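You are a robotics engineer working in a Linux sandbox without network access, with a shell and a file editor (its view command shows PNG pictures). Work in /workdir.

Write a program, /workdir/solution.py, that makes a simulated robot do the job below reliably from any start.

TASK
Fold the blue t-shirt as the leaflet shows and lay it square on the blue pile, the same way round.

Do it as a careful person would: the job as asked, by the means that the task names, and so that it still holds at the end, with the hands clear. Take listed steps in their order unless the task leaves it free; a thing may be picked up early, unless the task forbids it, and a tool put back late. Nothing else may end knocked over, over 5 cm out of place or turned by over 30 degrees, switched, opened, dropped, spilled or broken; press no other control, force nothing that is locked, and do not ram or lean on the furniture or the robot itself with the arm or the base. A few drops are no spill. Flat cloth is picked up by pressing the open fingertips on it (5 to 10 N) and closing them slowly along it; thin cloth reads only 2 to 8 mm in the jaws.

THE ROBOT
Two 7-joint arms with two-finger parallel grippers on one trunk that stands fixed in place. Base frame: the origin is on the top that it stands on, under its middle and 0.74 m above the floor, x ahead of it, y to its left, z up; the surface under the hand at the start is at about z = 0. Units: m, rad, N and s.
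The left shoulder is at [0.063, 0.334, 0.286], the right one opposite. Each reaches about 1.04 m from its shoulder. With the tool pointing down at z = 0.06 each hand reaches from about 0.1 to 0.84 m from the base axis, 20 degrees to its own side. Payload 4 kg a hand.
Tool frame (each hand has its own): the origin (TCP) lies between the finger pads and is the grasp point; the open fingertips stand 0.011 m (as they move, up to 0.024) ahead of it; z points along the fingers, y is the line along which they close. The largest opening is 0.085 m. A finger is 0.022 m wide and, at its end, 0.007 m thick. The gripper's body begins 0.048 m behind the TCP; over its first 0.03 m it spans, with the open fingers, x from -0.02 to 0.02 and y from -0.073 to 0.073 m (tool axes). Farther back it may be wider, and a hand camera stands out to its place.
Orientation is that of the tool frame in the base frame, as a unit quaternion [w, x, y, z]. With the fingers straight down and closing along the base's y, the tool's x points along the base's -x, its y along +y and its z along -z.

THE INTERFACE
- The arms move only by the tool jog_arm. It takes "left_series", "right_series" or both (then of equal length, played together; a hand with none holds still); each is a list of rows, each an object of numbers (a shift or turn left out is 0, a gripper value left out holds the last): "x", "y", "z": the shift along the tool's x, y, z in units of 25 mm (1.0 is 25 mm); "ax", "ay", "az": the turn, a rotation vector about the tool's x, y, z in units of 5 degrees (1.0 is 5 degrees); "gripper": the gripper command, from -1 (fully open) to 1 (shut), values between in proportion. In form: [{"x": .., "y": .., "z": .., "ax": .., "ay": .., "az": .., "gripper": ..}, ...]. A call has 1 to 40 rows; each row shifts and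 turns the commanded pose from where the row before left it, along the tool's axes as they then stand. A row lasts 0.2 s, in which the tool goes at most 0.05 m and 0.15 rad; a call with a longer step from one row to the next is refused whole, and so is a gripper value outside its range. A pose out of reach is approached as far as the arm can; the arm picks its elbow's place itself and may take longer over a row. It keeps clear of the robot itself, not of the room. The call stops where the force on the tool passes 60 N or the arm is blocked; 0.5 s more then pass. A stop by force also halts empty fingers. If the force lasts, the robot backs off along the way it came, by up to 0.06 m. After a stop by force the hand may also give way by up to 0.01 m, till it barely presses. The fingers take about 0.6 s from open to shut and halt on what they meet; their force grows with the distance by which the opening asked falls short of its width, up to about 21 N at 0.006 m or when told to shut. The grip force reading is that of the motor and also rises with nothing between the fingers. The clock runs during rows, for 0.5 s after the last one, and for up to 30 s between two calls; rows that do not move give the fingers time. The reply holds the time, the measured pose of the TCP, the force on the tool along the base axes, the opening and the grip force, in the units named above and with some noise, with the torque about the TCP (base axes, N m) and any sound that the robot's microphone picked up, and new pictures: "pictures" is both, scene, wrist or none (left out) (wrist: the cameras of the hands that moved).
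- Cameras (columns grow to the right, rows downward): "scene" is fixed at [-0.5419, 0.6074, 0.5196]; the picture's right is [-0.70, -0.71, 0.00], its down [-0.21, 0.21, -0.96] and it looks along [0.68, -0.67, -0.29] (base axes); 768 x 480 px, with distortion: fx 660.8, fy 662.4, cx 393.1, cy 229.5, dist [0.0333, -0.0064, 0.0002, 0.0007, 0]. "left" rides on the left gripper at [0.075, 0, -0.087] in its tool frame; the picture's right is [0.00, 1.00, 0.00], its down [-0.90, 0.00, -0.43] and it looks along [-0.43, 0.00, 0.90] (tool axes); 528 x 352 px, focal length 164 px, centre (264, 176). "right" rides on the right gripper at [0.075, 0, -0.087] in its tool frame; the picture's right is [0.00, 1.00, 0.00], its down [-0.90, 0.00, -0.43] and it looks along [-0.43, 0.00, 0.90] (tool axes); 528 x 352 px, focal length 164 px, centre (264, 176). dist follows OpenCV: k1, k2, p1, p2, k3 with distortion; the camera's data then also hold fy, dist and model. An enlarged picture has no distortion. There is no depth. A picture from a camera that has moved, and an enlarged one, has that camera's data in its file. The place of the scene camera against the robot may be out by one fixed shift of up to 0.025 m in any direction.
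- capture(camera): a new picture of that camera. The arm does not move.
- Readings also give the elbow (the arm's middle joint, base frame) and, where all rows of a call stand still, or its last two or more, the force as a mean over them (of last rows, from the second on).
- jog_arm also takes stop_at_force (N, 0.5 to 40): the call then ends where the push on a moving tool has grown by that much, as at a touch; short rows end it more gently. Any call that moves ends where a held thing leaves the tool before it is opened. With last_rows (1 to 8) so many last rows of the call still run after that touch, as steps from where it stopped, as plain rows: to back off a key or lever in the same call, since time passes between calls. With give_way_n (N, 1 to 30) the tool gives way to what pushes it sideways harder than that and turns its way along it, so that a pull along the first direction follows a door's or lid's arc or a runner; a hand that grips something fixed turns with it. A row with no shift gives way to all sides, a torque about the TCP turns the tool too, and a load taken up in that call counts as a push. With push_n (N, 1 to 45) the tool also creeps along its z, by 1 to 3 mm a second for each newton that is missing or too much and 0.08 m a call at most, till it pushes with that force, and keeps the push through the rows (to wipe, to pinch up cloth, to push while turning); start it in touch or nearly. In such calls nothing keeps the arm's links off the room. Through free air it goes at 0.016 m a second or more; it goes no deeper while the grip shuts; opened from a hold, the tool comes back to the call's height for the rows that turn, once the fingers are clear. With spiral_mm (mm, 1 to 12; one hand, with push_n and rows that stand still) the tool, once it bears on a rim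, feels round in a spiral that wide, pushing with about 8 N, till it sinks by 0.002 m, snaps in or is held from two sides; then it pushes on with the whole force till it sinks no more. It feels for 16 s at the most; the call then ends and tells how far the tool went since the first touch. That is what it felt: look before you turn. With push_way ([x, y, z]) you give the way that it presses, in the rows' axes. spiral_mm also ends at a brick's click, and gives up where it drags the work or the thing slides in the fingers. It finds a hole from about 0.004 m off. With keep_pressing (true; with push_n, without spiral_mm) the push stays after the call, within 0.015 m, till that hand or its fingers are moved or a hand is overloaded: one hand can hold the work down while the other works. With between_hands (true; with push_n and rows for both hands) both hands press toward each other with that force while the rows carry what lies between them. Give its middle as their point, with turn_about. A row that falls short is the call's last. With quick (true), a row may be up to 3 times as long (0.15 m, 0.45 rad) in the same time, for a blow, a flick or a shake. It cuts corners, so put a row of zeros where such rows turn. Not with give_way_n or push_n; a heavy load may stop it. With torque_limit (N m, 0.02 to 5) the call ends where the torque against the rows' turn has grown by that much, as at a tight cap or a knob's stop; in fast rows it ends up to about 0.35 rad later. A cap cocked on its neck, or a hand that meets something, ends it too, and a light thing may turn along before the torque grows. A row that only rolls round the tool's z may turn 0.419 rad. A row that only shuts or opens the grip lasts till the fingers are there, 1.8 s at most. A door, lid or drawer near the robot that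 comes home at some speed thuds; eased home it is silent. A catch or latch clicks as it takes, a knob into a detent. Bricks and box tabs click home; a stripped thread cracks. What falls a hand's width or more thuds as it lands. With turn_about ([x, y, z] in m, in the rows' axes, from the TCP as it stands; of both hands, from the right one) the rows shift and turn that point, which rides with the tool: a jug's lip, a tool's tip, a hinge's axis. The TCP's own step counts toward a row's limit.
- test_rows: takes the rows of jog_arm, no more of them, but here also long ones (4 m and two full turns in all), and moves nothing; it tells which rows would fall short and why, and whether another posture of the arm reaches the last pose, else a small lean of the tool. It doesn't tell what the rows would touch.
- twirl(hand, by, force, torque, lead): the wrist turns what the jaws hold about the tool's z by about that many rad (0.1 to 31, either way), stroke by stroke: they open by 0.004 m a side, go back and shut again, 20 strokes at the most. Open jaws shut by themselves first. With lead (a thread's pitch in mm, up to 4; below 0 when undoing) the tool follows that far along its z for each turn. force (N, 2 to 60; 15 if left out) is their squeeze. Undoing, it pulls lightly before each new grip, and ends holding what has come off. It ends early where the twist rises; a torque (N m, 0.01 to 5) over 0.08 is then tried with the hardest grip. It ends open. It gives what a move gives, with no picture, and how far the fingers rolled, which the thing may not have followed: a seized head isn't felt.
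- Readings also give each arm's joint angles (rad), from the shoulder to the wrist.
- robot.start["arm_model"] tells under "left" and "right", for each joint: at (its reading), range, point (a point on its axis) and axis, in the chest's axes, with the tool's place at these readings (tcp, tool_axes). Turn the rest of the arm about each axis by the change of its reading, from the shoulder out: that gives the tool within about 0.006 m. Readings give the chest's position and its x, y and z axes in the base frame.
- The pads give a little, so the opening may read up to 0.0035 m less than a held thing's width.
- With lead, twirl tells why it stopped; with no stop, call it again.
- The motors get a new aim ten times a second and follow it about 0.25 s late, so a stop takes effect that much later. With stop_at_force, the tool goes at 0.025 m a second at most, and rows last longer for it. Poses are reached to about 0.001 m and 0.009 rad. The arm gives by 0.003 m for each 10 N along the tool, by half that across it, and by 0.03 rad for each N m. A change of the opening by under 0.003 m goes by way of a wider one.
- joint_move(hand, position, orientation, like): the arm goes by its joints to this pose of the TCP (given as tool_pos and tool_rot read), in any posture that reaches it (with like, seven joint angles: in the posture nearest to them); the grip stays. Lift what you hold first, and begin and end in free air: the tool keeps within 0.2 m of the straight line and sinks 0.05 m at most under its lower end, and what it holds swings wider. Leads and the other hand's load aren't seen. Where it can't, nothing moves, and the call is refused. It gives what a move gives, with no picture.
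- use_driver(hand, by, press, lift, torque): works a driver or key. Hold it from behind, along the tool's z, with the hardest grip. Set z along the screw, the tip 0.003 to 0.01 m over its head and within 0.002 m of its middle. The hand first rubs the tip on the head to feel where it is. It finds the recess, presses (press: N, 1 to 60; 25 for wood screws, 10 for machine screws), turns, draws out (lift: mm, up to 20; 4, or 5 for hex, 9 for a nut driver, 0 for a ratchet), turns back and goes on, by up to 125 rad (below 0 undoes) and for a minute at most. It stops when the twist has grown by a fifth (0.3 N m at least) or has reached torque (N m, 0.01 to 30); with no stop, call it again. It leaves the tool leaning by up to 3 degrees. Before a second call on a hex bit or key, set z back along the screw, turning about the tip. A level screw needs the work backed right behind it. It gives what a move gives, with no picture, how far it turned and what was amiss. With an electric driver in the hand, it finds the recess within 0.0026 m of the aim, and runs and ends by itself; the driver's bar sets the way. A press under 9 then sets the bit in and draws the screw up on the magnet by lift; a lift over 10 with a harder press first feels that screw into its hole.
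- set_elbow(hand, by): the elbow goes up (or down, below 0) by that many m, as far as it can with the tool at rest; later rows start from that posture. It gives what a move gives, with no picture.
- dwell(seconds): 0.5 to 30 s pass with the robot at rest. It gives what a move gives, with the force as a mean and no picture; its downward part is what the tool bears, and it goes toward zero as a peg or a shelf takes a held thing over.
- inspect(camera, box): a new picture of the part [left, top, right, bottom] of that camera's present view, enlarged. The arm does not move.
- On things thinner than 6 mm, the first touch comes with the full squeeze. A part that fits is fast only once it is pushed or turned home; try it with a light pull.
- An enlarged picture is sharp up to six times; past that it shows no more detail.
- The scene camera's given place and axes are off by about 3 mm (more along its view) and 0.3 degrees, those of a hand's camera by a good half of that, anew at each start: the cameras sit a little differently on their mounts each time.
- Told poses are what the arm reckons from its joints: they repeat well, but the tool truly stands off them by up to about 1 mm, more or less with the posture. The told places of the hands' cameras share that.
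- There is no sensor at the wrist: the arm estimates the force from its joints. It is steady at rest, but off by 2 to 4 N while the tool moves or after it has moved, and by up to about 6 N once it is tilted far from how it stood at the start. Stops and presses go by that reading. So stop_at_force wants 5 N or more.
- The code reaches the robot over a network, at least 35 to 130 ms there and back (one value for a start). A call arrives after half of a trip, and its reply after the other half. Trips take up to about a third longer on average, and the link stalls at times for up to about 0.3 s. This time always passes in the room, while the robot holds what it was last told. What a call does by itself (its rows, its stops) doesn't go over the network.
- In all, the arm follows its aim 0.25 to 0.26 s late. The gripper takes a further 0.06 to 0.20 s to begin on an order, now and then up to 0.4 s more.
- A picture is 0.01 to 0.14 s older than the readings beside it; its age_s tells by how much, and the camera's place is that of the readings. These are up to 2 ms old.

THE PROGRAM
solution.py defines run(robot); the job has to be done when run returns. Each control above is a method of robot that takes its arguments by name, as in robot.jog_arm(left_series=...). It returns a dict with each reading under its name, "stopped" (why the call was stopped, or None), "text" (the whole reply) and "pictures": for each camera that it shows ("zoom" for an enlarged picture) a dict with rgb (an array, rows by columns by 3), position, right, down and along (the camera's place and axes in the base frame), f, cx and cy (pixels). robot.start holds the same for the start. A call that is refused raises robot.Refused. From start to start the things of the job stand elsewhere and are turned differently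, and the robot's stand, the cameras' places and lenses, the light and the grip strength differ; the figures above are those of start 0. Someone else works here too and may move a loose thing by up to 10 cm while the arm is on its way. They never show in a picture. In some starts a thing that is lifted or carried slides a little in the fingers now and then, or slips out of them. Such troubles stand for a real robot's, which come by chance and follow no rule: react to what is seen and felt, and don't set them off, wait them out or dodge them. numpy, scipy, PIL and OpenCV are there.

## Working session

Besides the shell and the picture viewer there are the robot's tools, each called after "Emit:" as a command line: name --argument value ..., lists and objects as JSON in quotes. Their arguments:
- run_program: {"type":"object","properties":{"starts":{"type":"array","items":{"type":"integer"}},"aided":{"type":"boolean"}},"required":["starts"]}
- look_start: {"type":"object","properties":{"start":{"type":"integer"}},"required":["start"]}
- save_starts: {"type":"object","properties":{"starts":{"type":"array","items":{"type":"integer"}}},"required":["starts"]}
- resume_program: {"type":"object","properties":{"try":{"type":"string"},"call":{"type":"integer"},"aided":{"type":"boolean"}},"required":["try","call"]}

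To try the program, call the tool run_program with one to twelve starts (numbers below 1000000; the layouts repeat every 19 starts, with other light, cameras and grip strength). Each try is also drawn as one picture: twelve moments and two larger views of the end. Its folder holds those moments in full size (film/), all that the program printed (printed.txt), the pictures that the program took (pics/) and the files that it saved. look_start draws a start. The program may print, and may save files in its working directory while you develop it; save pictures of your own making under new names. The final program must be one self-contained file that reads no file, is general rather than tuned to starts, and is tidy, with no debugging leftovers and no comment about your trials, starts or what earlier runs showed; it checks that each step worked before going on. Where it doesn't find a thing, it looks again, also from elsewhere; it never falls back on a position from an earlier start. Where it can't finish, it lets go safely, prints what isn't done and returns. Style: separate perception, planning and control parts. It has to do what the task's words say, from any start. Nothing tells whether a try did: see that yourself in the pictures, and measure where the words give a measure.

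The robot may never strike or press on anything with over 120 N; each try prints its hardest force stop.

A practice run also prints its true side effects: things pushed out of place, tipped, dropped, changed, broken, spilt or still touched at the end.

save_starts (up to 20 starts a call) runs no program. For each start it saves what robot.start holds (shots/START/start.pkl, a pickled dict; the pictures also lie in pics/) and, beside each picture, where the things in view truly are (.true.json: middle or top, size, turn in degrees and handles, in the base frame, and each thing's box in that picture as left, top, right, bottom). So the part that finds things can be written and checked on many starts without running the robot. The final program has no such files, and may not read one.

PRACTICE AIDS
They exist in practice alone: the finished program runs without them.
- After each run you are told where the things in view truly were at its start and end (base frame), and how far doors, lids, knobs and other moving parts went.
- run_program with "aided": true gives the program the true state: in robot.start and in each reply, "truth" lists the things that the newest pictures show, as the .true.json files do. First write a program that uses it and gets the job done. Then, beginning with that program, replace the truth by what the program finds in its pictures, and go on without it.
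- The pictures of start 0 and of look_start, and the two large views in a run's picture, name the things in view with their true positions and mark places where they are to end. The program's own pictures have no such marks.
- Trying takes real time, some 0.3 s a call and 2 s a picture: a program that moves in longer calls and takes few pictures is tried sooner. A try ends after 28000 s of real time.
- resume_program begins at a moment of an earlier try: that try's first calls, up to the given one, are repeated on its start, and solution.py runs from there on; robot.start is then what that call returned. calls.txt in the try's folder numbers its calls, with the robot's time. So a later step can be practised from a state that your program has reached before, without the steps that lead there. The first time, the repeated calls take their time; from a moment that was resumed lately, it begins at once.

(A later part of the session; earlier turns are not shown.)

Emit:
run_program --starts '[54,53,43,39,45,49,66,46,41,38,51,56]' --aided true

```text
start 54: the program ran to its end; ended at 377 s after 134 calls; force stops 0; side effects: none; picture: runs/025_start54/film.png
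truly, at the start (base frame, m): blue t-shirt middle [0.147, -0.173, 0.026], its own corners (two of the hem, then the upper outer ends) [[0.162, -0.162, 0.001], [0.095, -0.159, 0.001], [0.053, -0.158, 0.005], [0.244, -0.158, 0.001]], the middle of its top edge [0.05, -0.111, 0.001], 24% lying open; folded blue t-shirt middle [0.336, -0.474, 0.052], turned -39.0 degrees; folded blue t-shirt middle [0.341, -0.462, 0.031], turned -38.0 degrees; folded blue t-shirt middle [0.335, -0.465, 0.01], turned -40.0 degrees; leaflet middle [0.701, -0.332, 0.133], turned -36.0 degrees
truly, at the end (base frame, m): blue t-shirt middle [0.306, -0.073, 0.004], its own corners (two of the hem, then the upper outer ends) [[0.106, 0.118, 0.005], [0.407, 0.181, 0.011], [0.465, -0.184, 0.009], [0.167, -0.2, 0.001]], the middle of its top edge [0.349, -0.268, 0.002], 92% lying open; folded blue t-shirt middle [0.336, -0.474, 0.052], turned -39.0 degrees; folded blue t-shirt middle [0.341, -0.462, 0.031], turned -38.0 degrees; folded blue t-shirt middle [0.335, -0.465, 0.01], turned -40.0 degrees

start 53: the program ran to its end; ended at 427 s after 156 calls; force stops 0; side effects: shirt is still touched; picture: runs/025_start53/film.png
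truly, at the start (base frame, m): blue t-shirt middle [0.223, -0.116, 0.026], its own corners (two of the hem, then the upper outer ends) [[0.239, -0.106, 0.001], [0.173, -0.099, 0.001], [0.131, -0.094, 0.005], [0.321, -0.108, 0.001]], the middle of its top edge [0.131, -0.047, 0.001], 24% lying open; folded blue t-shirt middle [0.391, -0.494, 0.052], turned -28.0 degrees; folded blue t-shirt middle [0.398, -0.485, 0.031], turned -27.0 degrees; folded blue t-shirt middle [0.389, -0.486, 0.01], turned -29.0 degrees; leaflet middle [0.718, -0.286, 0.133], turned -47.0 degrees
truly, at the end (base frame, m): blue t-shirt middle [0.31, -0.184, 0.012], its own corners (two of the hem, then the upper outer ends) [[0.238, -0.26, 0.006], [0.313, -0.298, 0.003], [0.322, -0.226, 0.015], [0.289, -0.171, 0.014]], the middle of its top edge [0.266, -0.281, 0.002], 27% lying open; folded blue t-shirt middle [0.398, -0.485, 0.031], turned -27.0 degrees; folded blue t-shirt middle [0.389, -0.486, 0.01], turned -29.0 degrees; folded blue t-shirt middle [0.391, -0.494, 0.052], turned -28.0 degrees; leaflet middle [0.718, -0.286, 0.133], turned -47.0 degrees

start 43: the program ran to its end; ended at 377 s after 134 calls; force stops 0; side effects: none; picture: runs/025_start43/film.png
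truly, at the start (base frame, m): blue t-shirt middle [0.215, -0.159, 0.026], its own corners (two of the hem, then the upper outer ends) [[0.23, -0.148, 0.001], [0.164, -0.141, 0.001], [0.122, -0.138, 0.005], [0.313, -0.149, 0.001]], the middle of its top edge [0.122, -0.091, 0.001], 24% lying open; folded blue t-shirt middle [0.399, -0.437, 0.052], turned -44.0 degrees; folded blue t-shirt middle [0.408, -0.428, 0.031], turned -43.0 degrees; folded blue t-shirt middle [0.4, -0.431, 0.01], turned -45.0 degrees; leaflet middle [0.679, -0.307, 0.133], turned -35.0 degrees
truly, at the end (base frame, m): blue t-shirt middle [0.268, -0.015, 0.007], its own corners (two of the hem, then the upper outer ends) [[0.105, 0.087, 0.031], [0.356, 0.174, 0.017], [0.489, -0.063, 0.002], [0.123, -0.13, 0.001]], the middle of its top edge [0.327, -0.203, 0.003], 82% lying open; folded blue t-shirt middle [0.399, -0.437, 0.052], turned -44.0 degrees; folded blue t-shirt middle [0.408, -0.428, 0.031], turned -43.0 degrees

start 39: the program ran to its end; ended at 194 s after 69 calls; force stops 0; side effects: none; picture: runs/025_start39/film.png
truly, at the start (base frame, m): blue t-shirt middle [0.19, -0.152, 0.026], its own corners (two of the hem, then the upper outer ends) [[0.204, -0.139, 0.001], [0.137, -0.144, 0.001], [0.095, -0.148, 0.005], [0.285, -0.125, 0.001]], the middle of its top edge [0.087, -0.102, 0.001], 24% lying open; folded blue t-shirt middle [0.406, -0.399, 0.052], turned -58.0 degrees; folded blue t-shirt middle [0.42, -0.4, 0.031], turned -57.0 degrees; folded blue t-shirt middle [0.41, -0.398, 0.01], turned -60.0 degrees; leaflet middle [0.636, -0.228, 0.133], turned -44.0 degrees
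truly, at the end (base frame, m): blue t-shirt middle [0.238, -0.079, 0.009], its own corners (two of the hem, then the upper outer ends) [[0.152, 0.081, 0.013], [0.362, 0.128, 0.016], [0.403, -0.201, 0.001], [0.042, -0.151, 0.001]], the middle of its top edge [0.241, -0.285, 0.009], 76% lying open

start 45: the program ran to its end; ended at 386 s after 157 calls; force stops 0; side effects: shirt is still touched; picture: runs/025_start45/film.png
truly, at the start (base frame, m): blue t-shirt middle [0.242, -0.038, 0.026], its own corners (two of the hem, then the upper outer ends) [[0.26, -0.043, 0.001], [0.22, 0.011, 0.001], [0.195, 0.044, 0.005], [0.315, -0.105, 0.001]], the middle of its top edge [0.23, 0.076, 0.001], 24% lying open; leaflet middle [0.466, -0.44, 0.133], turned -97.0 degrees; folded blue t-shirt middle [0.132, -0.539, 0.052], turned -75.0 degrees; folded blue t-shirt middle [0.143, -0.536, 0.031], turned -74.0 degrees; folded blue t-shirt middle [0.136, -0.53, 0.01], turned -76.0 degrees
truly, at the end (base frame, m): blue t-shirt middle [0.185, -0.448, 0.091], its own corners (two of the hem, then the upper outer ends) [[0.246, -0.302, 0.018], [0.315, -0.349, 0.018], [0.242, -0.496, 0.097], [0.123, -0.412, 0.074]], the middle of its top edge [0.12, -0.532, 0.27], 35% lying open; folded blue t-shirt middle [0.132, -0.539, 0.052], turned -75.0 degrees; folded blue t-shirt middle [0.143, -0.536, 0.031], turned -74.0 degrees; folded blue t-shirt middle [0.136, -0.53, 0.01], turned -76.0 degrees; leaflet middle [0.466, -0.44, 0.133], turned -97.0 degrees

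start 49: the program ran to its end; ended at 372 s after 139 calls; force stops 0; side effects: none; picture: runs/025_start49/film.png
truly, at the start (base frame, m): blue t-shirt middle [0.193, -0.165, 0.026], its own corners (two of the hem, then the upper outer ends) [[0.21, -0.173, 0.001], [0.183, -0.112, 0.001], [0.165, -0.074, 0.005], [0.251, -0.245, 0.001]], the middle of its top edge [0.206, -0.05, 0.001], 24% lying open; leaflet middle [0.387, -0.605, 0.133], turned -89.0 degrees; folded blue t-shirt middle [0.086, -0.551, 0.052], turned -109.0 degrees; folded blue t-shirt middle [0.094, -0.558, 0.031], turned -108.0 degrees; folded blue t-shirt middle [0.089, -0.549, 0.01], turned -110.0 degrees
truly, at the end (base frame, m): blue t-shirt middle [0.344, 0.002, 0.006], its own corners (two of the hem, then the upper outer ends) [[0.223, 0.177, 0.027], [0.475, 0.18, 0.022], [0.487, -0.093, 0.001], [0.154, -0.052, 0.001]], the middle of its top edge [0.317, -0.195, 0.003], 82% lying open; leaflet middle [0.387, -0.605, 0.133], turned -89.0 degrees

start 66: the program ran to its end; ended at 173 s after 53 calls; force stops 0; side effects: shirt is still touched; picture: runs/025_start66/film.png
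truly, at the start (base frame, m): blue t-shirt middle [0.121, -0.162, 0.026], its own corners (two of the hem, then the upper outer ends) [[0.137, -0.152, 0.001], [0.071, -0.144, 0.001], [0.029, -0.139, 0.005], [0.22, -0.154, 0.001]], the middle of its top edge [0.029, -0.092, 0.001], 24% lying open; folded blue t-shirt middle [0.455, -0.523, 0.052], turned -60.0 degrees; folded blue t-shirt middle [0.467, -0.524, 0.031], turned -58.0 degrees; folded blue t-shirt middle [0.458, -0.521, 0.01], turned -61.0 degrees; leaflet middle [0.597, -0.17, 0.133], turned -36.0 degrees
truly, at the end (base frame, m): blue t-shirt middle [0.206, -0.016, 0.062], its own corners (two of the hem, then the upper outer ends) [[0.403, -0.012, 0.002], [0.23, 0.213, 0.01], [0.096, 0.038, 0.018], [0.357, -0.123, 0.158]], the middle of its top edge [0.097, -0.047, 0.173], 57% lying open; leaflet middle [0.597, -0.17, 0.133], turned -36.0 degrees; folded blue t-shirt middle [0.455, -0.523, 0.052], turned -60.0 degrees; folded blue t-shirt middle [0.467, -0.524, 0.031], turned -58.0 degrees; folded blue t-shirt middle [0.458, -0.521, 0.01], turned -61.0 degrees

start 46: the program ran to its end; ended at 314 s after 122 calls; force stops 0; side effects: none; picture: runs/025_start46/film.png
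truly, at the start (base frame, m): blue t-shirt middle [0.236, -0.145, 0.026], its own corners (two of the hem, then the upper outer ends) [[0.254, -0.14, 0.001], [0.192, -0.115, 0.001], [0.153, -0.1, 0.005], [0.333, -0.164, 0.001]], the middle of its top edge [0.166, -0.054, 0.001], 24% lying open; folded blue t-shirt middle [0.511, -0.522, 0.052], turned -33.0 degrees; folded blue t-shirt middle [0.516, -0.51, 0.031], turned -32.0 degrees; folded blue t-shirt middle [0.508, -0.511, 0.01], turned -35.0 degrees; leaflet middle [0.583, -0.173, 0.133], turned -47.0 degrees
truly, at the end (base frame, m): blue t-shirt middle [0.267, -0.239, 0.005], its own corners (two of the hem, then the upper outer ends) [[0.006, -0.16, 0.004], [0.243, 0.028, 0.018], [0.482, -0.221, 0.003], [0.198, -0.401, 0.001]], the middle of its top edge [0.392, -0.394, 0.002], 92% lying open; folded blue t-shirt middle [0.511, -0.521, 0.052], turned -33.0 degrees

start 41: the program ran to its end; ended at 109 s after 24 calls; force stops 0; side effects: shirt is still touched; picture: runs/025_start41/film.png
truly, at the start (base frame, m): blue t-shirt middle [0.137, -0.124, 0.026], its own corners (two of the hem, then the upper outer ends) [[0.153, -0.133, 0.001], [0.128, -0.071, 0.001], [0.111, -0.033, 0.005], [0.192, -0.206, 0.001]], the middle of its top edge [0.153, -0.01, 0.001], 24% lying open; leaflet middle [0.447, -0.425, 0.133], turned -97.0 degrees
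truly, at the end (base frame, m): blue t-shirt middle [0.234, 0.451, 0.214], its own corners (two of the hem, then the upper outer ends) [[0.186, 0.445, 0.01], [0.177, 0.43, 0.027], [0.233, 0.422, 0.219], [0.31, 0.459, 0.18]], the middle of its top edge [0.271, 0.44, 0.434], 11% lying open

start 38: the program ran to its end; ended at 380 s after 155 calls; force stops 0; side effects: none; picture: runs/025_start38/film.png
truly, at the start (base frame, m): blue t-shirt middle [0.209, -0.053, 0.026], its own corners (two of the hem, then the upper outer ends) [[0.226, -0.061, 0.001], [0.197, -0.001, 0.001], [0.179, 0.037, 0.005], [0.268, -0.132, 0.001]], the middle of its top edge [0.219, 0.062, 0.001], 24% lying open; leaflet middle [0.479, -0.477, 0.133], turned -89.0 degrees; folded blue t-shirt middle [0.135, -0.567, 0.052], turned -64.0 degrees; folded blue t-shirt middle [0.145, -0.568, 0.031], turned -63.0 degrees; folded blue t-shirt middle [0.138, -0.566, 0.01], turned -66.0 degrees
truly, at the end (base frame, m): blue t-shirt middle [0.103, -0.591, 0.07], its own corners (two of the hem, then the upper outer ends) [[0.201, -0.479, 0.077], [0.241, -0.568, 0.074], [0.097, -0.521, 0.08], [0.005, -0.678, 0.007]], the middle of its top edge [0.2, -0.594, 0.097], 30% lying open; folded blue t-shirt middle [0.161, -0.549, 0.052], turned -67.0 degrees; folded blue t-shirt middle [0.148, -0.564, 0.031], turned -64.0 degrees; folded blue t-shirt middle [0.14, -0.563, 0.01], turned -66.0 degrees; leaflet middle [0.479, -0.477, 0.133], turned -89.0 degrees

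start 51: the program ran to its end; ended at 77 s after 18 calls; force stops 0; side effects: none; picture: runs/025_start51/film.png
truly, at the start (base frame, m): blue t-shirt middle [0.18, -0.106, 0.026], its own corners (two of the hem, then the upper outer ends) [[0.196, -0.097, 0.001], [0.13, -0.087, 0.001], [0.088, -0.081, 0.005], [0.278, -0.101, 0.001]], the middle of its top edge [0.09, -0.034, 0.001], 24% lying open; folded blue t-shirt middle [0.452, -0.47, 0.052], turned -33.0 degrees; folded blue t-shirt middle [0.457, -0.458, 0.031], turned -32.0 degrees; folded blue t-shirt middle [0.449, -0.46, 0.01], turned -35.0 degrees; leaflet middle [0.677, -0.238, 0.133], turned -49.0 degrees
truly, at the end (base frame, m): blue t-shirt middle [0.18, -0.106, 0.026], its own corners (two of the hem, then the upper outer ends) [[0.196, -0.097, 0.001], [0.13, -0.087, 0.001], [0.088, -0.081, 0.005], [0.278, -0.101, 0.001]], the middle of its top edge [0.09, -0.034, 0.001], 24% lying open

start 56: the program ran to its end; ended at 116 s after 40 calls; force stops 0; side effects: none; picture: runs/025_start56/film.png
truly, at the start (base frame, m): blue t-shirt middle [0.223, -0.147, 0.026], its own corners (two of the hem, then the upper outer ends) [[0.242, -0.143, 0.001], [0.182, -0.113, 0.001], [0.144, -0.095, 0.005], [0.319, -0.173, 0.001]], the middle of its top edge [0.161, -0.051, 0.001], 24% lying open; folded blue t-shirt middle [0.464, -0.579, 0.052], turned -46.0 degrees; folded blue t-shirt middle [0.473, -0.572, 0.031], turned -45.0 degrees; folded blue t-shirt middle [0.466, -0.575, 0.01], turned -47.0 degrees; leaflet middle [0.682, -0.337, 0.133], turned -39.0 degrees
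truly, at the end (base frame, m): blue t-shirt middle [0.248, -0.191, 0.008], its own corners (two of the hem, then the upper outer ends) [[0.426, -0.264, 0.001], [0.397, 0.0, 0.002], [0.131, -0.008, 0.002], [0.282, -0.37, 0.001]], the middle of its top edge [0.095, -0.199, 0.012], 73% lying open; folded blue t-shirt middle [0.464, -0.579, 0.052], turned -46.0 degrees; folded blue t-shirt middle [0.473, -0.572, 0.031], turned -45.0 degrees; folded blue t-shirt middle [0.466, -0.575, 0.01], turned -47.0 degrees; leaflet middle [0.682, -0.337, 0.133], turned -39.0 degrees
```

```bash
cd /workdir && for s in 54 53 43 39 45 49; do echo "== $s"; grep -E "PLAN|SHIRT|PACKET|ONPILE|REPOST|MISSED|CRASH|REFUSED|look" runs/025_start$s/log.txt | cut -c1-230; done
```

```text
== 54
[13 t63 r291] KEEP 2 look open 0.24 top 0.073
[13 t63 r291] SHIRT 94 area 0.034 L 0.418 collar 0.068 sun 0.0 [0.176, 0.243] [[120, 120, 120, 61, 65, 92], [-120, -120, -120, -134, -161, -167]]
[13 t63 r294] PLAN Shake cost 6.5 strain 0.07 [0.0, 0.0, 1.0] [0.3, -0.248, 0.269, -1.0, 0.03, -0.003, 0.065] [[4, 6, 19], [5, 37, 37]]
[28 t96 r648] PLAN Shake cost 3.7 strain 0.04 [0.0, 0.0, 1.0] [0.306, -0.252, 0.251, -1.0, 0.006, 0.002, 0.07] [[4, 6, 14], [5, 34, 32]]
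[38 t118 r868] KEEP 6 look open 0.78 top 0.035
[38 t118 r868] SHIRT -113 area 0.115 L 0.403 collar 0.087 sun 0.9 [0.006, 0.045] [[122, 143, 190, 204, 159, 98], [-155, -150, -144, -200, -218, -215]]
[38 t118 r870] PLAN HemLay cost 22.4 strain 0.16 [0.0, 1.0, 1.0] [0.26, 0.136, -2.465, -1.0, 0.053, 0.028, 0.073] [[4, 49, 8], [4, 40, 25]]
[51 t148 r1072] PLAN HemLay cost 19.3 strain 0.15 [0.0, 1.0, 1.0] [0.26, 0.136, -2.467, -1.0, 0.052, 0.042, 0.074] [[4, 45, 4], [4, 33, 14]]
[62 t182 r1148] KEEP 10 look open 0.77 top 0.05
[62 t182 r1148] SHIRT -81 area 0.115 L 0.424 collar 0.041 sun 0.0 [0.005, 0.035] [[150, 147, 142, 146, 153, 157], [-106, -140, -152, -161, -169, -173]]
[62 t182 r1151] PLAN HemLay cost 7.9 strain 0.05 [1.0, 0.0, 0.0] [0.259, 0.137, 0.15, 1.0, 0.033, 0.011, 0.062] [[3, 38, 15], [10, 27, 16]]
[75 t218 r1250] PLAN HemLay cost 7.4 strain 0.05 [1.0, 0.0, 0.0] [0.259, 0.138, 0.15, 1.0, 0.037, 0.003, 0.062] [[3, 36, 11], [10, 28, 17]]
[86 t246 r1320] KEEP 14 look open 0.79 top 0.044
[86 t246 r1320] SHIRT -77 area 0.115 L 0.423 collar 0.096 sun 0.0 [0.005, 0.017] [[153, 154, 156, 171, 182, 188], [-150, -136, -115, -121, -127, -125]]
[86 t246 r1323] PLAN HemLay cost 4.3 strain 0.02 [1.0, 0.0, 1.0] [0.259, 0.136, -0.109, 1.0, -0.023, 0.001, 0.07] [[3, 37, 16], [6, 10, 19]]
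[98 t280 r1405] PLAN HemLay cost 4.3 strain 0.02 [1.0, 0.0, 1.0] [0.259, 0.137, -0.11, 1.0, -0.019, 0.004, 0.069] [[3, 37, 16], [6, 10, 18]]
[110 t309 r1461] KEEP 18 look open 0.93 top 0.022
[110 t309 r1462] SHIRT -80 area 0.135 L 0.434 collar 0.097 sun 0.0 [0.003, 0.019] [[151, 154, 157, 171, 183, 190], [-159, -154, -157, -204, -203, -196]]
[110 t309 r1464] PLAN HemLay cost 5.4 strain 0.03 [1.0, 0.0, 1.0] [0.259, 0.137, 0.012, 1.0, -0.012, -0.046, 0.07] [[7, 39, 16], [3, 9, 20]]
[122 t346 r1574] PLAN HemLay cost 5.0 strain 0.03 [1.0, 0.0, 1.0] [0.259, 0.137, 0.013, 1.0, -0.02, 0.011, 0.068] [[7, 39, 16], [3, 9, 20]]
[134 t376 r1713] KEEP 22 look open 0.92 top 0.022
[134 t376 r1713] CRASH Traceback (most recent call last): ~ File "solution.py", line 1554, in run ~ try: (experiment if 'experiment' in globals() else _run)(robot) ~ File "solution.py", line 1504, in run ~ Job(robot).do() ~ File "
== 53
[13 t64 r309] KEEP 2 look open 0.24 top 0.073
[13 t64 r309] SHIRT 90 area 0.034 L 0.419 collar 0.065 sun 0.0 [0.175, 0.244] [[120, 120, 120, 62, 64, 92], [-120, -120, -120, -133, -162, -168]]
[13 t64 r315] PLAN Shake cost 13.3 strain 0.13 [1.0, 1.0, 1.0] [0.155, -0.271, 2.602, 1.0, 0.044, -0.024, 0.048] [[5, 22, 15], [3, 13, 13]]
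[29 t104 r895] PLAN Shake cost 13.8 strain 0.17 [1.0, 1.0, 1.0] [0.161, -0.269, 2.565, 1.0, 0.014, -0.027, 0.047] [[5, 27, 18], [3, 13, 21]]
[40 t128 r1085] KEEP 6 look open 0.84 top 0.034
[40 t128 r1086] SHIRT 256 area 0.123 L 0.421 collar 0.021 sun 0.0 [0.003, 0.017] [[150, 151, 168, 186, 185, 164], [-146, -153, -158, -216, -220, -172]]
[40 t128 r1088] PLAN HemLay cost 10.1 strain 0.02 [0.0, 0.0, 1.0] [0.424, 0.071, -0.232, 1.0, -0.015, 0.003, 0.054] [[3, 17, 7], [3, 15, 12]]
[52 t161 r1183] PLAN HemLay cost 10.1 strain 0.02 [0.0, 0.0, 1.0] [0.424, 0.071, -0.231, 1.0, -0.015, 0.003, 0.054] [[3, 17, 7], [3, 15, 12]]
[63 t193 r1247] KEEP 10 look open 0.94 top 0.024
[63 t193 r1247] SHIRT -116 area 0.139 L 0.431 collar 0.087 sun 0.0 [0.003, 0.015] [[162, 160, 159, 201, 203, 206], [-154, -156, -160, -204, -213, -199]]
[63 t193 r1247] SHIRT -116 area 0.139 L 0.431 collar 0.087 sun 0.0 [0.003, 0.015] [[162, 160, 159, 201, 203, 206], [-154, -156, -160, -204, -213, -199]]
[63 t193 r1248] PLAN Fold cost 1.9 strain 0.02 [0.0, 1.0, 0.0] [] [[4, 16, 25], [3, 14, 27]]
[81 t231 r1346] KEEP 14 look open 0.71 top 0.028
[81 t231 r1346] SHIRT -115 area 0.105 L 0.431 collar 0.090 sun 0.0 [0.002, 0.005] [[91, 90, 86, 87, 88, 88], [-149, -154, -159, -204, -213, -199]]
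[81 t231 r1347] PLAN Fold cost 2.1 strain 0.03 [0.0, 0.0, 1.0] [] [[3, 15, 25], [13, 17, 25]]
[99 t269 r1449] KEEP 18 look open 0.52 top 0.032
[99 t269 r1449] SHIRT -113 area 0.075 L 0.430 collar 0.096 sun 0.0 [0.003, 0.007] [[93, 88, 82, 86, 88, 90], [-89, -93, -94, -92, -93, -95]]
[99 t269 r1449] SHIRT -113 area 0.075 L 0.430 collar 0.096 sun 0.0 [0.003, 0.007] [[93, 88, 82, 86, 88, 90], [-89, -93, -94, -92, -93, -95]]
[99 t269 r1450] PLAN Fold cost 10.9 strain 0.14 [0.0, 0.0, 1.0] [] [[10, 10, 16], [9, 26, 42]]
[118 t322 r1617] KEEP 22 look open 0.27 top 0.042
[118 t322 r1617] PACKET [0.218, 0.201] fill 0.883 setback -0.001
[118 t322 r1620] PLAN TurnOver cost 20.7 strain 0.39 [0.0, 1.0, 0.0] [0.43, -0.413, -0.067, 1.0, 0.099, -0.02, 0.045] [[6, 60, 39], [22, 25, 45]]
[126 t344 r1681] MISSED a pinch came up empty
[133 t362 r1771] KEEP 25 look open 0.27 top 0.042
[133 t362 r1771] PACKET [0.218, 0.203] fill 0.875 setback -0.001
[133 t362 r1773] PLAN TurnOver cost 11.7 strain 0.21 [0.0, 1.0, 0.0] [0.43, -0.413, -0.003, 1.0, 0.097, -0.021, 0.044] [[6, 59, 41], [23, 26, 44]]
[141 t389 r2000] MISSED a pinch came up empty
[148 t406 r2066] KEEP 28 look open 0.27 top 0.042
[148 t406 r2067] PACKET [0.218, 0.205] fill 0.865 setback -0.001
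[148 t406 r2069] PLAN TurnOver cost 8.7 strain 0.08 [0.0, 1.0, 0.0] [0.43, -0.413, 0.032, 1.0, 0.09, -0.024, 0.043] [[6, 58, 40], [22, 30, 46]]
[156 t427 r2134] MISSED a pinch came up empty
[156 t427 r2134] CRASH attempt(self.turn_over) ~ File "solution.py", line 1392, in attempt ~ return step(*arguments) ~ File "solution.py", line 1472, in turn_over ~ self.perform(self.plan(TurnOver(self.packet, self.setback, self.r
== 43
[10 t60 r268] KEEP 2 look open 0.24 top 0.073
[10 t60 r269] SHIRT 91 area 0.034 L 0.420 collar 0.062 sun 0.0 [0.174, 0.243] [[120, 120, 120, 60, 62, 90], [-120, -120, -120, -135, -166, -170]]
[10 t60 r279] PLAN Shake cost 7.5 strain 0.05 [0.0, 1.0, 1.0] [0.293, -0.208, 0.406, -1.0, 0.026, 0.034, 0.063] [[4, 10, 14], [4, 35, 27]]
[24 t100 r846] PLAN Shake cost 5.3 strain 0.05 [0.0, 1.0, 1.0] [0.297, -0.211, 0.388, -1.0, 0.015, 0.008, 0.071] [[4, 11, 12], [4, 32, 28]]
[34 t122 r1077] KEEP 6 look open 0.74 top 0.039
[34 t122 r1077] SHIRT -109 area 0.110 L 0.421 collar 0.000 sun 0.9 [0.004, 0.048] [[118, 157, 180, 220, 165, 99], [-149, -145, -139, -178, -177, -140]]
[34 t122 r1080] PLAN HemLay cost 7.9 strain 0.03 [0.0, 1.0, 0.0] [0.225, 0.153, -2.582, -1.0, 0.086, 0.003, 0.064] [[12, 38, 10], [3, 10, 6]]
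[47 t153 r1189] PLAN HemLay cost 6.0 strain 0.06 [0.0, 1.0, 0.0] [0.225, 0.153, -2.579, -1.0, 0.066, 0.011, 0.063] [[12, 36, 8], [3, 14, 6]]
[58 t183 r1257] KEEP 10 look open 0.78 top 0.043
[58 t183 r1257] SHIRT -69 area 0.114 L 0.394 collar 0.059 sun 0.0 [0.007, 0.032] [[139, 141, 184, 212, 177, 121], [-136, -152, -199, -215, -214, -123]]
[58 t183 r1260] PLAN HemLay cost 4.8 strain 0.04 [1.0, 1.0, 0.0] [0.225, 0.153, -0.018, 1.0, -0.01, 0.009, 0.069] [[4, 33, 11], [3, 6, 9]]
[72 t225 r1430] PLAN HemLay cost 4.8 strain 0.04 [1.0, 1.0, 0.0] [0.225, 0.153, -0.018, 1.0, -0.011, 0.008, 0.069] [[4, 33, 11], [3, 6, 9]]
[84 t253 r1502] KEEP 14 look open 0.82 top 0.037
[84 t253 r1502] SHIRT -71 area 0.120 L 0.398 collar 0.066 sun 0.0 [0.002, 0.028] [[144, 142, 175, 197, 181, 154], [-148, -161, -204, -225, -225, -151]]
[84 t253 r1505] PLAN HemLay cost 5.3 strain 0.03 [1.0, 1.0, 1.0] [0.225, 0.152, 0.015, 1.0, -0.004, -0.054, 0.072] [[4, 34, 11], [3, 8, 7]]
[97 t291 r1652] PLAN HemLay cost 5.3 strain 0.03 [1.0, 1.0, 1.0] [0.225, 0.152, 0.016, 1.0, -0.012, -0.044, 0.072] [[4, 34, 11], [3, 8, 7]]
[109 t315 r1825] KEEP 18 look open 0.84 top 0.034
[109 t315 r1825] SHIRT -72 area 0.124 L 0.397 collar 0.065 sun 0.0 [0.003, 0.025] [[146, 147, 178, 204, 194, 167], [-149, -158, -202, -240, -238, -172]]
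[109 t315 r1828] PLAN HemLay cost 5.4 strain 0.03 [1.0, 1.0, 1.0] [0.225, 0.152, 0.003, 1.0, -0.02, -0.05, 0.072] [[5, 34, 11], [3, 8, 7]]
[122 t352 r2115] PLAN HemLay cost 5.5 strain 0.04 [1.0, 1.0, 1.0] [0.225, 0.152, 0.004, 1.0, -0.024, -0.046, 0.072] [[5, 34, 11], [3, 8, 7]]
[134 t376 r2231] KEEP 22 look open 0.82 top 0.031
[134 t376 r2231] CRASH Traceback (most recent call last): ~ File "solution.py", line 1554, in run ~ try: (experiment if 'experiment' in globals() else _run)(robot) ~ File "solution.py", line 1504, in run ~ Job(robot).do() ~ File "
== 39
[10 t58 r299] KEEP 2 look open 0.24 top 0.073
[10 t58 r299] SHIRT 102 area 0.034 L 0.419 collar 0.065 sun 0.0 [0.177, 0.244] [[120, 120, 120, 60, 62, 89], [-120, -120, -120, -135, -164, -169]]
[10 t58 r308] PLAN Shake cost 11.1 strain 0.04 [0.0, 0.0, 0.0] [0.155, -0.251, -0.296, -1.0, 0.004, -0.003, 0.044] [[4, 6, 34], [4, 35, 11]]
[23 t89 r892] PLAN Shake cost 9.7 strain 0.04 [0.0, 0.0, 0.0] [0.162, -0.249, -0.271, -1.0, -0.002, 0.003, 0.047] [[4, 7, 25], [4, 35, 17]]
[34 t108 r1092] KEEP 6 look open 0.7 top 0.042
[34 t108 r1092] SHIRT -135 area 0.104 L 0.421 collar 0.000 sun 0.9 [0.004, 0.055] [[104, 134, 153, 199, 146, 69], [-152, -151, -147, -177, -178, -152]]
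[34 t108 r1094] PLAN HemLay cost 20.6 strain 0.38 [0.0, 1.0, 0.0] [0.265, 0.138, -2.44, -1.0, 0.012, 0.051, 0.077] [[4, 36, 9], [11, 20, 22]]
[47 t139 r1196] PLAN HemLay cost 13.6 strain 0.18 [0.0, 1.0, 0.0] [0.265, 0.14, -2.447, -1.0, 0.005, -0.012, 0.056] [[4, 35, 5], [11, 23, 21]]
[47 t139 r1196] REPOSTURE
[61 t178 r1284] KEEP 10 look open 0.76 top 0.047
[61 t178 r1284] SHIRT -88 area 0.113 L 0.438 collar 0.024 sun 0.0 [0.007, 0.051] [[151, 146, 141, 159, 167, 172], [-92, -116, -130, -202, -206, -162]]
[61 t178 r1286] PLAN HemLay cost 15.2 strain 0.05 [1.0, 1.0, 0.0] [0.265, 0.139, -0.031, 1.0, 0.002, 0.0, 0.073] [[7, 36, 11], [4, 31, 23]]
[62 t186 r1292] REFUSED joint_move it found no way there; nothing moved
[63 t189 r1296] REFUSED joint_move it found no way there; nothing moved
[64 t192 r1298] REFUSED joint_move it found no way there; nothing moved
[65 t194 r1300] REFUSED joint_move it found no way there; nothing moved
[65 t194 r1300] CRASH ion.py", line 1350, in perform ~ self.take_hold(plan, cloth) ~ File "solution.py", line 1310, in take_hold ~ body.travel({hand: plan.postures[hand][0] for hand in HANDS}) ~ File "solution.py", line 1208, in t
== 45
[10 t60 r298] KEEP 2 look open 0.24 top 0.073
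[10 t60 r298] SHIRT 43 area 0.034 L 0.418 collar 0.071 sun 0.0 [0.173, 0.243] [[120, 120, 120, 62, 64, 92], [-120, -120, -120, -132, -161, -167]]
[10 t60 r308] PLAN Shake cost 2.3 strain 0.04 [0.0, 0.0, 0.0] [0.24, -0.114, 0.422, -1.0, -0.0, 0.0, 0.076] [[4, 15, 26], [4, 40, 21]]
[25 t97 r807] PLAN Shake cost 2.1 strain 0.02 [0.0, 0.0, 0.0] [0.241, -0.114, 0.422, -1.0, -0.0, 0.0, 0.076] [[4, 15, 25], [4, 40, 22]]
[35 t119 r1031] KEEP 6 look open 0.76 top 0.036
[35 t119 r1031] SHIRT -156 area 0.111 L 0.418 collar 0.033 sun 1.0 [0.013, 0.046] [[121, 136, 182, 202, 145, 82], [-152, -137, -138, -216, -224, -203]]
[35 t119 r1033] PLAN HemLay cost 4.7 strain 0.03 [0.0, 1.0, 0.0] [0.447, 0.228, -2.595, -1.0, 0.0, -0.002, 0.078] [[3, 17, 23], [3, 11, 7]]
[49 t152 r1187] PLAN HemLay cost 4.1 strain 0.02 [0.0, 1.0, 0.0] [0.447, 0.228, -2.596, -1.0, 0.001, -0.009, 0.08] [[3, 16, 23], [3, 11, 8]]
[61 t186 r1264] KEEP 10 look open 0.9 top 0.03
[61 t186 r1264] SHIRT -125 area 0.132 L 0.408 collar 0.085 sun 0.0 [0.002, 0.011] [[152, 153, 155, 229, 239, 194], [-163, -151, -156, -226, -233, -189]]
[61 t186 r1265] SHIRT -125 area 0.132 L 0.408 collar 0.085 sun 0.0 [0.002, 0.011] [[152, 153, 155, 229, 239, 194], [-163, -151, -156, -226, -233, -189]]
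[61 t186 r1266] PLAN Fold cost 0.0 strain 0.00 [0.0, 0.0, 0.0] [] [[3, 16, 25], [3, 16, 25]]
[79 t221 r1355] KEEP 14 look open 0.69 top 0.033
[79 t221 r1355] SHIRT -125 area 0.100 L 0.417 collar 0.080 sun 0.0 [0.004, 0.009] [[88, 94, 93, 91, 90, 86], [-160, -147, -153, -220, -230, -204]]
[79 t221 r1356] PLAN Fold cost 0.4 strain 0.01 [0.0, 1.0, 1.0] [] [[5, 16, 25], [6, 16, 25]]
[87 t244 r1434] MISSED a pinch came up empty
[94 t259 r1464] KEEP 17 look open 0.69 top 0.033
[94 t259 r1464] SHIRT -125 area 0.100 L 0.417 collar 0.080 sun 0.0 [0.004, 0.009] [[87, 93, 92, 91, 90, 86], [-151, -148, -154, -215, -226, -210]]
[94 t259 r1465] PLAN Fold cost 0.3 strain 0.01 [0.0, 1.0, 1.0] [] [[4, 16, 25], [6, 16, 25]]
[112 t289 r1541] KEEP 21 look open 0.52 top 0.034
[112 t289 r1541] SHIRT -124 area 0.075 L 0.418 collar 0.091 sun 0.0 [0.003, 0.006] [[93, 95, 93, 90, 89, 89], [-93, -96, -98, -99, -99, -100]]
[112 t289 r1541] SHIRT -124 area 0.075 L 0.418 collar 0.091 sun 0.0 [0.003, 0.006] [[93, 95, 93, 90, 89, 89], [-93, -96, -98, -99, -99, -100]]
[112 t289 r1542] PLAN Fold cost 11.9 strain 0.06 [0.0, 1.0, 1.0] [] [[15, 27, 35], [8, 17, 28]]
[132 t330 r1674] KEEP 25 look open 0.27 top 0.045
[132 t330 r1674] PACKET [0.214, 0.202] fill 0.906 setback -0.0
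[132 t330 r1676] PLAN TurnOver cost 14.3 strain 0.07 [0.0, 0.0, 0.0] [0.263, -0.502, -0.633, 1.0, 0.148, -0.043, 0.04] [[20, 60, 50], [23, 23, 27]]
[140 t346 r1790] MISSED a pinch came up empty
[147 t359 r1851] KEEP 28 look open 0.27 top 0.043
[147 t359 r1851] PACKET [0.209, 0.205] fill 0.911 setback -0.0
[147 t359 r1853] PLAN TurnOver cost 24.0 strain 0.23 [0.0, 1.0, 0.0] [0.266, -0.505, -0.633, 1.0, 0.129, -0.001, -0.001] [[6, 65, 44], [23, 26, 32]]
[157 t386 r2145] CRASH e 1472, in turn_over ~ self.perform(self.plan(TurnOver(self.packet, self.setback, self.room.pile, self.cloth.edge)), self.cloth) ~ File "solution.py", line 1361, in perform ~ self.follow(plan, 2, first) ~ Fi
== 49
[10 t61 r290] KEEP 2 look open 0.24 top 0.073
[10 t61 r290] SHIRT 181 area 0.035 L 0.182 collar 0.089 sun 0.0 [0.073, 0.231] [[175, 164, 90, 120, 120, 120], [-52, -73, 12, -120, -120, -120]]
[10 t61 r300] PLAN Shake cost 1.7 strain 0.05 [0.0, 1.0, 0.0] [0.313, -0.213, 1.112, -1.0, -0.0, 0.005, 0.077] [[4, 13, 18], [10, 32, 19]]
[25 t93 r991] PLAN Shake cost 3.9 strain 0.17 [0.0, 1.0, 0.0] [0.313, -0.214, 1.106, -1.0, 0.0, 0.006, 0.078] [[4, 13, 19], [10, 30, 20]]
[36 t116 r1118] KEEP 6 look open 0.78 top 0.036
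[36 t116 r1118] SHIRT -127 area 0.114 L 0.414 collar 0.041 sun 0.9 [0.004, 0.048] [[127, 150, 185, 207, 152, 82], [-149, -152, -146, -193, -211, -201]]
[36 t116 r1121] PLAN HemLay cost 7.5 strain 0.14 [0.0, 1.0, 0.0] [0.365, 0.171, -2.606, -1.0, 0.006, 0.008, 0.066] [[3, 37, 25], [16, 5, 23]]
[50 t149 r1252] PLAN HemLay cost 6.0 strain 0.11 [0.0, 1.0, 0.0] [0.365, 0.17, -2.613, -1.0, 0.006, 0.029, 0.071] [[3, 36, 26], [16, 5, 22]]
[63 t182 r1318] KEEP 10 look open 0.83 top 0.034
[63 t182 r1318] SHIRT -99 area 0.121 L 0.393 collar 0.074 sun 0.0 [0.005, 0.024] [[142, 149, 199, 234, 235, 168], [-142, -146, -193, -217, -216, -133]]
[63 t182 r1320] PLAN HemLay cost 1.6 strain 0.01 [1.0, 1.0, 1.0] [0.364, 0.17, 0.01, 1.0, 0.001, -0.006, 0.077] [[3, 36, 27], [4, 4, 22]]
[77 t219 r1454] PLAN HemLay cost 1.6 strain 0.01 [1.0, 1.0, 1.0] [0.364, 0.17, 0.01, 1.0, 0.0, -0.005, 0.077] [[3, 36, 28], [4, 4, 22]]
[89 t246 r1515] KEEP 14 look open 0.82 top 0.036
[89 t246 r1515] SHIRT -98 area 0.121 L 0.390 collar 0.086 sun 0.0 [0.002, 0.026] [[152, 154, 192, 194, 190, 168], [-149, -151, -198, -202, -193, -158]]
[89 t246 r1517] PLAN HemLay cost 1.9 strain 0.03 [1.0, 1.0, 1.0] [0.364, 0.17, -0.019, 1.0, 0.003, -0.004, 0.077] [[3, 36, 27], [4, 4, 22]]
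[102 t282 r1773] PLAN HemLay cost 1.9 strain 0.03 [1.0, 1.0, 1.0] [0.364, 0.17, -0.019, 1.0, 0.002, -0.004, 0.077] [[3, 36, 27], [4, 5, 22]]
[114 t309 r1949] KEEP 18 look open 0.81 top 0.04
[114 t309 r1949] SHIRT -99 area 0.121 L 0.391 collar 0.089 sun 0.0 [0.002, 0.024] [[152, 152, 182, 187, 186, 167], [-149, -152, -191, -200, -198, -165]]
[114 t309 r1951] PLAN HemLay cost 2.5 strain 0.05 [1.0, 1.0, 1.0] [0.364, 0.17, -0.01, 1.0, 0.002, -0.005, 0.077] [[5, 36, 27], [4, 3, 22]]
[127 t345 r2213] PLAN HemLay cost 2.5 strain 0.05 [1.0, 1.0, 1.0] [0.364, 0.17, -0.01, 1.0, 0.0, -0.005, 0.077] [[5, 36, 27], [4, 4, 22]]
[139 t371 r2317] KEEP 22 look open 0.82 top 0.034
[139 t371 r2317] CRASH Traceback (most recent call last): ~ File "solution.py", line 1554, in run ~ try: (experiment if 'experiment' in globals() else _run)(robot) ~ File "solution.py", line 1504, in run ~ Job(robot).do() ~ File "
```

```bash
cd /workdir && for s in 66 46 41 38 51 56; do echo "== $s"; grep -E "PLAN|SHIRT|PACKET|ONPILE|REPOST|MISSED|CRASH|REFUSED|look" runs/025_start$s/log.txt | sed -e 's/CRASH.*~/CRASH/' | cut -c1-210; done
```

```text
== 66
[10 t61 r282] KEEP 2 look open 0.24 top 0.073
[10 t61 r282] SHIRT 89 area 0.034 L 0.418 collar 0.074 sun 0.0 [0.175, 0.243] [[120, 120, 120, 63, 71, 94], [-120, -120, -120, -133, -161, -166]]
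[10 t61 r285] PLAN Shake cost 4.6 strain 0.04 [0.0, 0.0, 1.0] [0.139, -0.256, -0.193, -1.0, 0.011, 0.004, 0.066] [[4, 7, 29], [5, 25, 26]]
[26 t101 r807] PLAN Shake cost 4.7 strain 0.02 [0.0, 0.0, 1.0] [0.14, -0.255, -0.191, -1.0, 0.013, -0.001, 0.066] [[4, 7, 29], [5, 27, 27]]
[38 t126 r1021] KEEP 6 look open 0.74 top 0.037
[38 t126 r1021] SHIRT -148 area 0.111 L 0.431 collar 0.003 sun 1.0 [0.008, 0.043] [[107, 149, 213, 235, 179, 115], [-165, -144, -134, -154, -152, -138]]
[38 t126 r1023] PLAN HemLay cost 264.7 strain 2.35 [1.0, 1.0, 1.0] [0.276, 0.12, 3.648, -1.0, 0.053, 0.169, -0.002] [[4, 9, 20], [13, 13, 7]]
[38 t126 r1026] PLAN HemLay cost 284.4 strain 2.59 [0.0, 1.0, 0.0] [0.248, 0.095, -2.332, -1.0, 0.001, 0.032, 0.069] [[3, 39, 13], [2, 19, 35]]
[38 t126 r1029] PLAN Shake cost 8.3 strain 0.10 [0.0, 1.0, 0.0] [0.137, -0.258, 0.047, -1.0, 0.015, -0.002, 0.066] [[10, 7, 24], [14, 29, 29]]
[52 t168 r1185] PLAN Shake cost 8.2 strain 0.09 [0.0, 1.0, 0.0] [0.145, -0.255, 0.068, -1.0, 0.023, -0.01, 0.06] [[10, 7, 25], [14, 34, 27]]
[53 t172 r1214] CRASH <run_path>.Trouble: a hand fell short of its way
== 46
[10 t60 r274] KEEP 2 look open 0.24 top 0.073
[10 t60 r274] SHIRT 75 area 0.035 L 0.419 collar 0.065 sun 0.0 [0.169, 0.24] [[120, 120, -24, 62, 65, 92], [-120, -120, -51, -135, -164, -169]]
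[10 t60 r277] PLAN Shake cost 13.0 strain 0.08 [0.0, 1.0, 0.0] [0.39, -0.36, -2.11, 1.0, -0.004, 0.011, 0.062] [[4, 12, 12], [4, 12, 38]]
[24 t92 r793] PLAN Shake cost 9.1 strain 0.03 [0.0, 1.0, 0.0] [0.389, -0.359, -2.079, 1.0, -0.004, 0.014, 0.069] [[4, 12, 10], [4, 12, 32]]
[34 t110 r1002] KEEP 6 look open 0.76 top 0.043
[34 t110 r1002] SHIRT 335 area 0.113 L 0.424 collar 0.009 sun 0.0 [0.003, 0.028] [[151, 150, 150, 152, 134, 117], [-134, -149, -159, -222, -218, -151]]
[34 t110 r1004] PLAN HemLay cost 24.6 strain 0.34 [0.0, 1.0, 1.0] [0.134, -0.076, -0.446, 1.0, 0.001, -0.03, 0.055] [[18, 66, 22], [8, 2, 17]]
[47 t137 r1117] PLAN HemLay cost 24.8 strain 0.33 [0.0, 1.0, 1.0] [0.134, -0.077, -0.447, 1.0, 0.029, -0.011, 0.057] [[18, 66, 22], [8, 3, 21]]
[57 t159 r1176] KEEP 10 look open 0.9 top 0.049
[57 t159 r1176] SHIRT -47 area 0.138 L 0.436 collar 0.091 sun 0.0 [0.003, 0.021] [[161, 161, 160, 173, 173, 175], [-156, -159, -162, -210, -217, -207]]
[57 t159 r1179] PLAN HemLay cost 22.8 strain 0.41 [0.0, 1.0, 1.0] [0.134, -0.076, -0.004, 1.0, 0.042, -0.073, 0.054] [[3, 62, 21], [5, 24, 16]]
[68 t188 r1274] PLAN HemLay cost 15.0 strain 0.08 [0.0, 1.0, 1.0] [0.134, -0.077, -0.005, 1.0, 0.012, -0.016, 0.057] [[3, 68, 21], [5, 13, 20]]
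[78 t209 r1343] KEEP 14 look open 0.91 top 0.044
[78 t209 r1343] SHIRT -50 area 0.139 L 0.437 collar 0.093 sun 0.0 [0.002, 0.021] [[163, 163, 163, 191, 193, 197], [-152, -157, -159, -201, -198, -190]]
[78 t209 r1345] PLAN HemLay cost 16.3 strain 0.06 [0.0, 1.0, 1.0] [0.137, -0.074, 0.038, 1.0, 0.061, -0.028, 0.051] [[3, 58, 21], [5, 19, 15]]
[89 t239 r1436] PLAN HemLay cost 14.7 strain 0.10 [0.0, 1.0, 1.0] [0.134, -0.076, 0.023, 1.0, 0.014, -0.005, 0.055] [[3, 65, 21], [5, 11, 19]]
[99 t262 r1490] KEEP 18 look open 0.92 top 0.045
[99 t262 r1490] SHIRT -50 area 0.140 L 0.437 collar 0.096 sun 0.0 [0.003, 0.018] [[164, 162, 162, 190, 192, 196], [-152, -157, -160, -206, -204, -195]]
[99 t262 r1492] PLAN HemLay cost 16.2 strain 0.20 [0.0, 1.0, 1.0] [0.134, -0.077, 0.009, 1.0, 0.025, -0.013, 0.049] [[4, 64, 20], [4, 10, 21]]
[110 t290 r1597] PLAN HemLay cost 14.9 strain 0.08 [0.0, 1.0, 1.0] [0.134, -0.077, 0.014, 1.0, 0.008, -0.015, 0.053] [[4, 63, 21], [4, 8, 20]]
[110 t290 r1597] REPOSTURE
[122 t314 r1799] KEEP 22 look open 0.92 top 0.045
[122 t314 r1799] CRASH <run_path>.Trouble: the shirt will not lie flat
== 41
[10 t59 r298] KEEP 2 look open 0.24 top 0.073
[10 t59 r298] SHIRT 177 area 0.035 L 0.183 collar 0.083 sun 0.0 [0.074, 0.231] [[171, 161, 94, 120, 120, 120], [-53, -76, 15, -120, -120, -120]]
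[10 t59 r301] PLAN Shake cost 9.7 strain 0.09 [0.0, 0.0, 0.0] [0.235, -0.093, 0.867, -1.0, 0.0, -0.0, 0.071] [[14, 17, 30], [20, 43, 17]]
[24 t109 r1085] CRASH <run_path>.Trouble: stopped in row 1 (right hand): the held thing left the tool; the commanded pose is now the measured one
== 38
[10 t60 r285] KEEP 2 look open 0.24 top 0.073
[10 t60 r285] SHIRT 32 area 0.034 L 0.418 collar 0.071 sun 0.0 [0.169, 0.241] [[120, 120, 120, 61, 64, 92], [-120, -120, -120, -134, -160, -167]]
[10 t60 r295] PLAN Shake cost 2.7 strain 0.02 [0.0, 0.0, 0.0] [0.313, -0.165, 1.156, -1.0, 0.001, 0.003, 0.078] [[4, 11, 26], [4, 36, 17]]
[24 t96 r820] PLAN Shake cost 2.2 strain 0.02 [0.0, 0.0, 0.0] [0.314, -0.168, 1.156, -1.0, 0.001, 0.001, 0.078] [[4, 12, 25], [4, 34, 15]]
[35 t116 r1047] KEEP 6 look open 0.8 top 0.042
[35 t116 r1047] SHIRT -122 area 0.117 L 0.416 collar 0.044 sun 0.9 [0.005, 0.042] [[125, 149, 166, 207, 155, 102], [-154, -150, -145, -202, -222, -216]]
[35 t116 r1049] PLAN HemLay cost 4.9 strain 0.01 [0.0, 1.0, 0.0] [0.351, 0.203, -2.603, -1.0, 0.013, -0.027, 0.047] [[4, 33, 25], [3, 17, 20]]
[48 t147 r1177] PLAN HemLay cost 4.5 strain 0.01 [0.0, 1.0, 0.0] [0.351, 0.203, -2.602, -1.0, 0.001, -0.005, 0.047] [[4, 30, 26], [3, 15, 19]]
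[60 t179 r1245] KEEP 10 look open 0.86 top 0.031
[60 t179 r1245] SHIRT -95 area 0.127 L 0.434 collar 0.074 sun 0.0 [0.003, 0.012] [[151, 151, 154, 214, 236, 237], [-150, -149, -138, -146, -141, -134]]
[60 t179 r1246] SHIRT -95 area 0.127 L 0.434 collar 0.074 sun 0.0 [0.003, 0.012] [[151, 151, 154, 214, 236, 237], [-150, -149, -138, -146, -141, -134]]
[60 t179 r1247] PLAN Fold cost 21.2 strain 0.22 [0.0, 0.0, 0.0] [] [[3, 14, 18], [24, 15, 25]]
[79 t218 r1341] KEEP 14 look open 0.63 top 0.032
[79 t218 r1341] SHIRT -95 area 0.092 L 0.436 collar 0.074 sun 0.0 [0.004, 0.013] [[90, 88, 79, 77, 77, 77], [-147, -149, -137, -145, -140, -132]]
[79 t218 r1342] PLAN Fold cost 5.1 strain 0.03 [0.0, 0.0, 1.0] [] [[21, 19, 25], [3, 16, 25]]
[98 t252 r1440] KEEP 18 look open 0.51 top 0.037
[98 t252 r1440] SHIRT -95 area 0.075 L 0.437 collar 0.067 sun 0.0 [0.003, 0.016] [[90, 88, 80, 77, 76, 76], [-94, -89, -88, -138, -126, -98]]
[98 t252 r1441] PLAN Fold cost 0.0 strain 0.00 [0.0, 0.0, 0.0] [] [[3, 16, 25], [10, 10, 10]]
[112 t276 r1510] KEEP 21 look open 0.48 top 0.043
[112 t276 r1510] SHIRT -94 area 0.070 L 0.435 collar 0.070 sun 0.0 [0.003, 0.022] [[92, 90, 82, 79, 79, 78], [-94, -83, -74, -89, -88, -89]]
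[112 t276 r1510] SHIRT -94 area 0.070 L 0.435 collar 0.070 sun 0.0 [0.003, 0.022] [[92, 90, 82, 79, 79, 78], [-94, -83, -74, -89, -88, -89]]
[112 t276 r1511] PLAN Fold cost 6.7 strain 0.06 [0.0, 0.0, 1.0] [] [[8, 21, 28], [10, 18, 14]]
[132 t334 r1682] KEEP 25 look open 0.27 top 0.051
[132 t334 r1682] PACKET [0.225, 0.204] fill 0.862 setback 0.019
[132 t334 r1684] PLAN TurnOver cost 11.9 strain 0.19 [0.0, 0.0, 0.0] [0.203, -0.532, -0.933, 1.0, 0.108, -0.081, 0.044] [[18, 57, 46], [10, 12, 38]]
[155 t380 r2106] CRASH <run_path>.Trouble: the print does not show
== 51
[10 t58 r253] KEEP 2 look open 0.24 top 0.073
[10 t58 r253] SHIRT 89 area 0.034 L 0.419 collar 0.062 sun 0.0 [0.176, 0.243] [[120, 120, 120, 60, 62, 88], [-120, -120, -120, -136, -167, -170]]
[10 t58 r256] PLAN Shake cost 22.5 strain 0.12 [0.0, 1.0, 0.0] [0.217, -0.274, -0.484, 1.0, 0.01, 0.096, 0.036] [[4, 17, 7], [24, 15, 37]]
[11 t71 r276] REFUSED joint_move it found no way there; nothing moved
[12 t73 r279] REFUSED joint_move it found no way there; nothing moved
[13 t75 r282] REFUSED joint_move it found no way there; nothing moved
[14 t77 r286] REFUSED joint_move it found no way there; nothing moved
[14 t77 r286] CRASH <run_path>.Trouble: the right arm cannot get there: it found no way there; nothing moved
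== 56
[13 t64 r297] KEEP 2 look open 0.24 top 0.073
[13 t64 r298] SHIRT 70 area 0.035 L 0.418 collar 0.071 sun 0.0 [0.169, 0.24] [[120, 120, -25, 62, 66, 95], [-120, -120, -46, -133, -161, -166]]
[13 t64 r300] PLAN Shake cost 5.8 strain 0.03 [0.0, 0.0, 0.0] [0.165, -0.281, -0.247, -1.0, 0.0, 0.003, 0.061] [[4, 17, 25], [4, 36, 28]]
[28 t100 r850] PLAN Shake cost 5.9 strain 0.03 [0.0, 0.0, 0.0] [0.165, -0.28, -0.245, -1.0, 0.005, -0.002, 0.061] [[4, 17, 26], [4, 38, 27]]
[33 t110 r1019] REFUSED joint_move it found no way there; nothing moved
[34 t112 r1021] REFUSED joint_move it found no way there; nothing moved
[35 t114 r1022] REFUSED joint_move it found no way there; nothing moved
[36 t116 r1024] REFUSED joint_move it found no way there; nothing moved
[36 t116 r1024] CRASH <run_path>.Trouble: the left arm cannot get there: it found no way there; nothing moved
```

```bash
cd /workdir && python dev/v.py -c shirt -r .29 -n 5 -p 380 runs/025_start54/{006,010,014,018,022}_look.pkl runs/025_start43/{006,010,014}_look.pkl runs/025_start49/{010,014}_look.pkl runs/025_start46/{006,010,014}_look.pkl runs/025_start39/{006,010}_look.pkl
```

```text
(no output)
```

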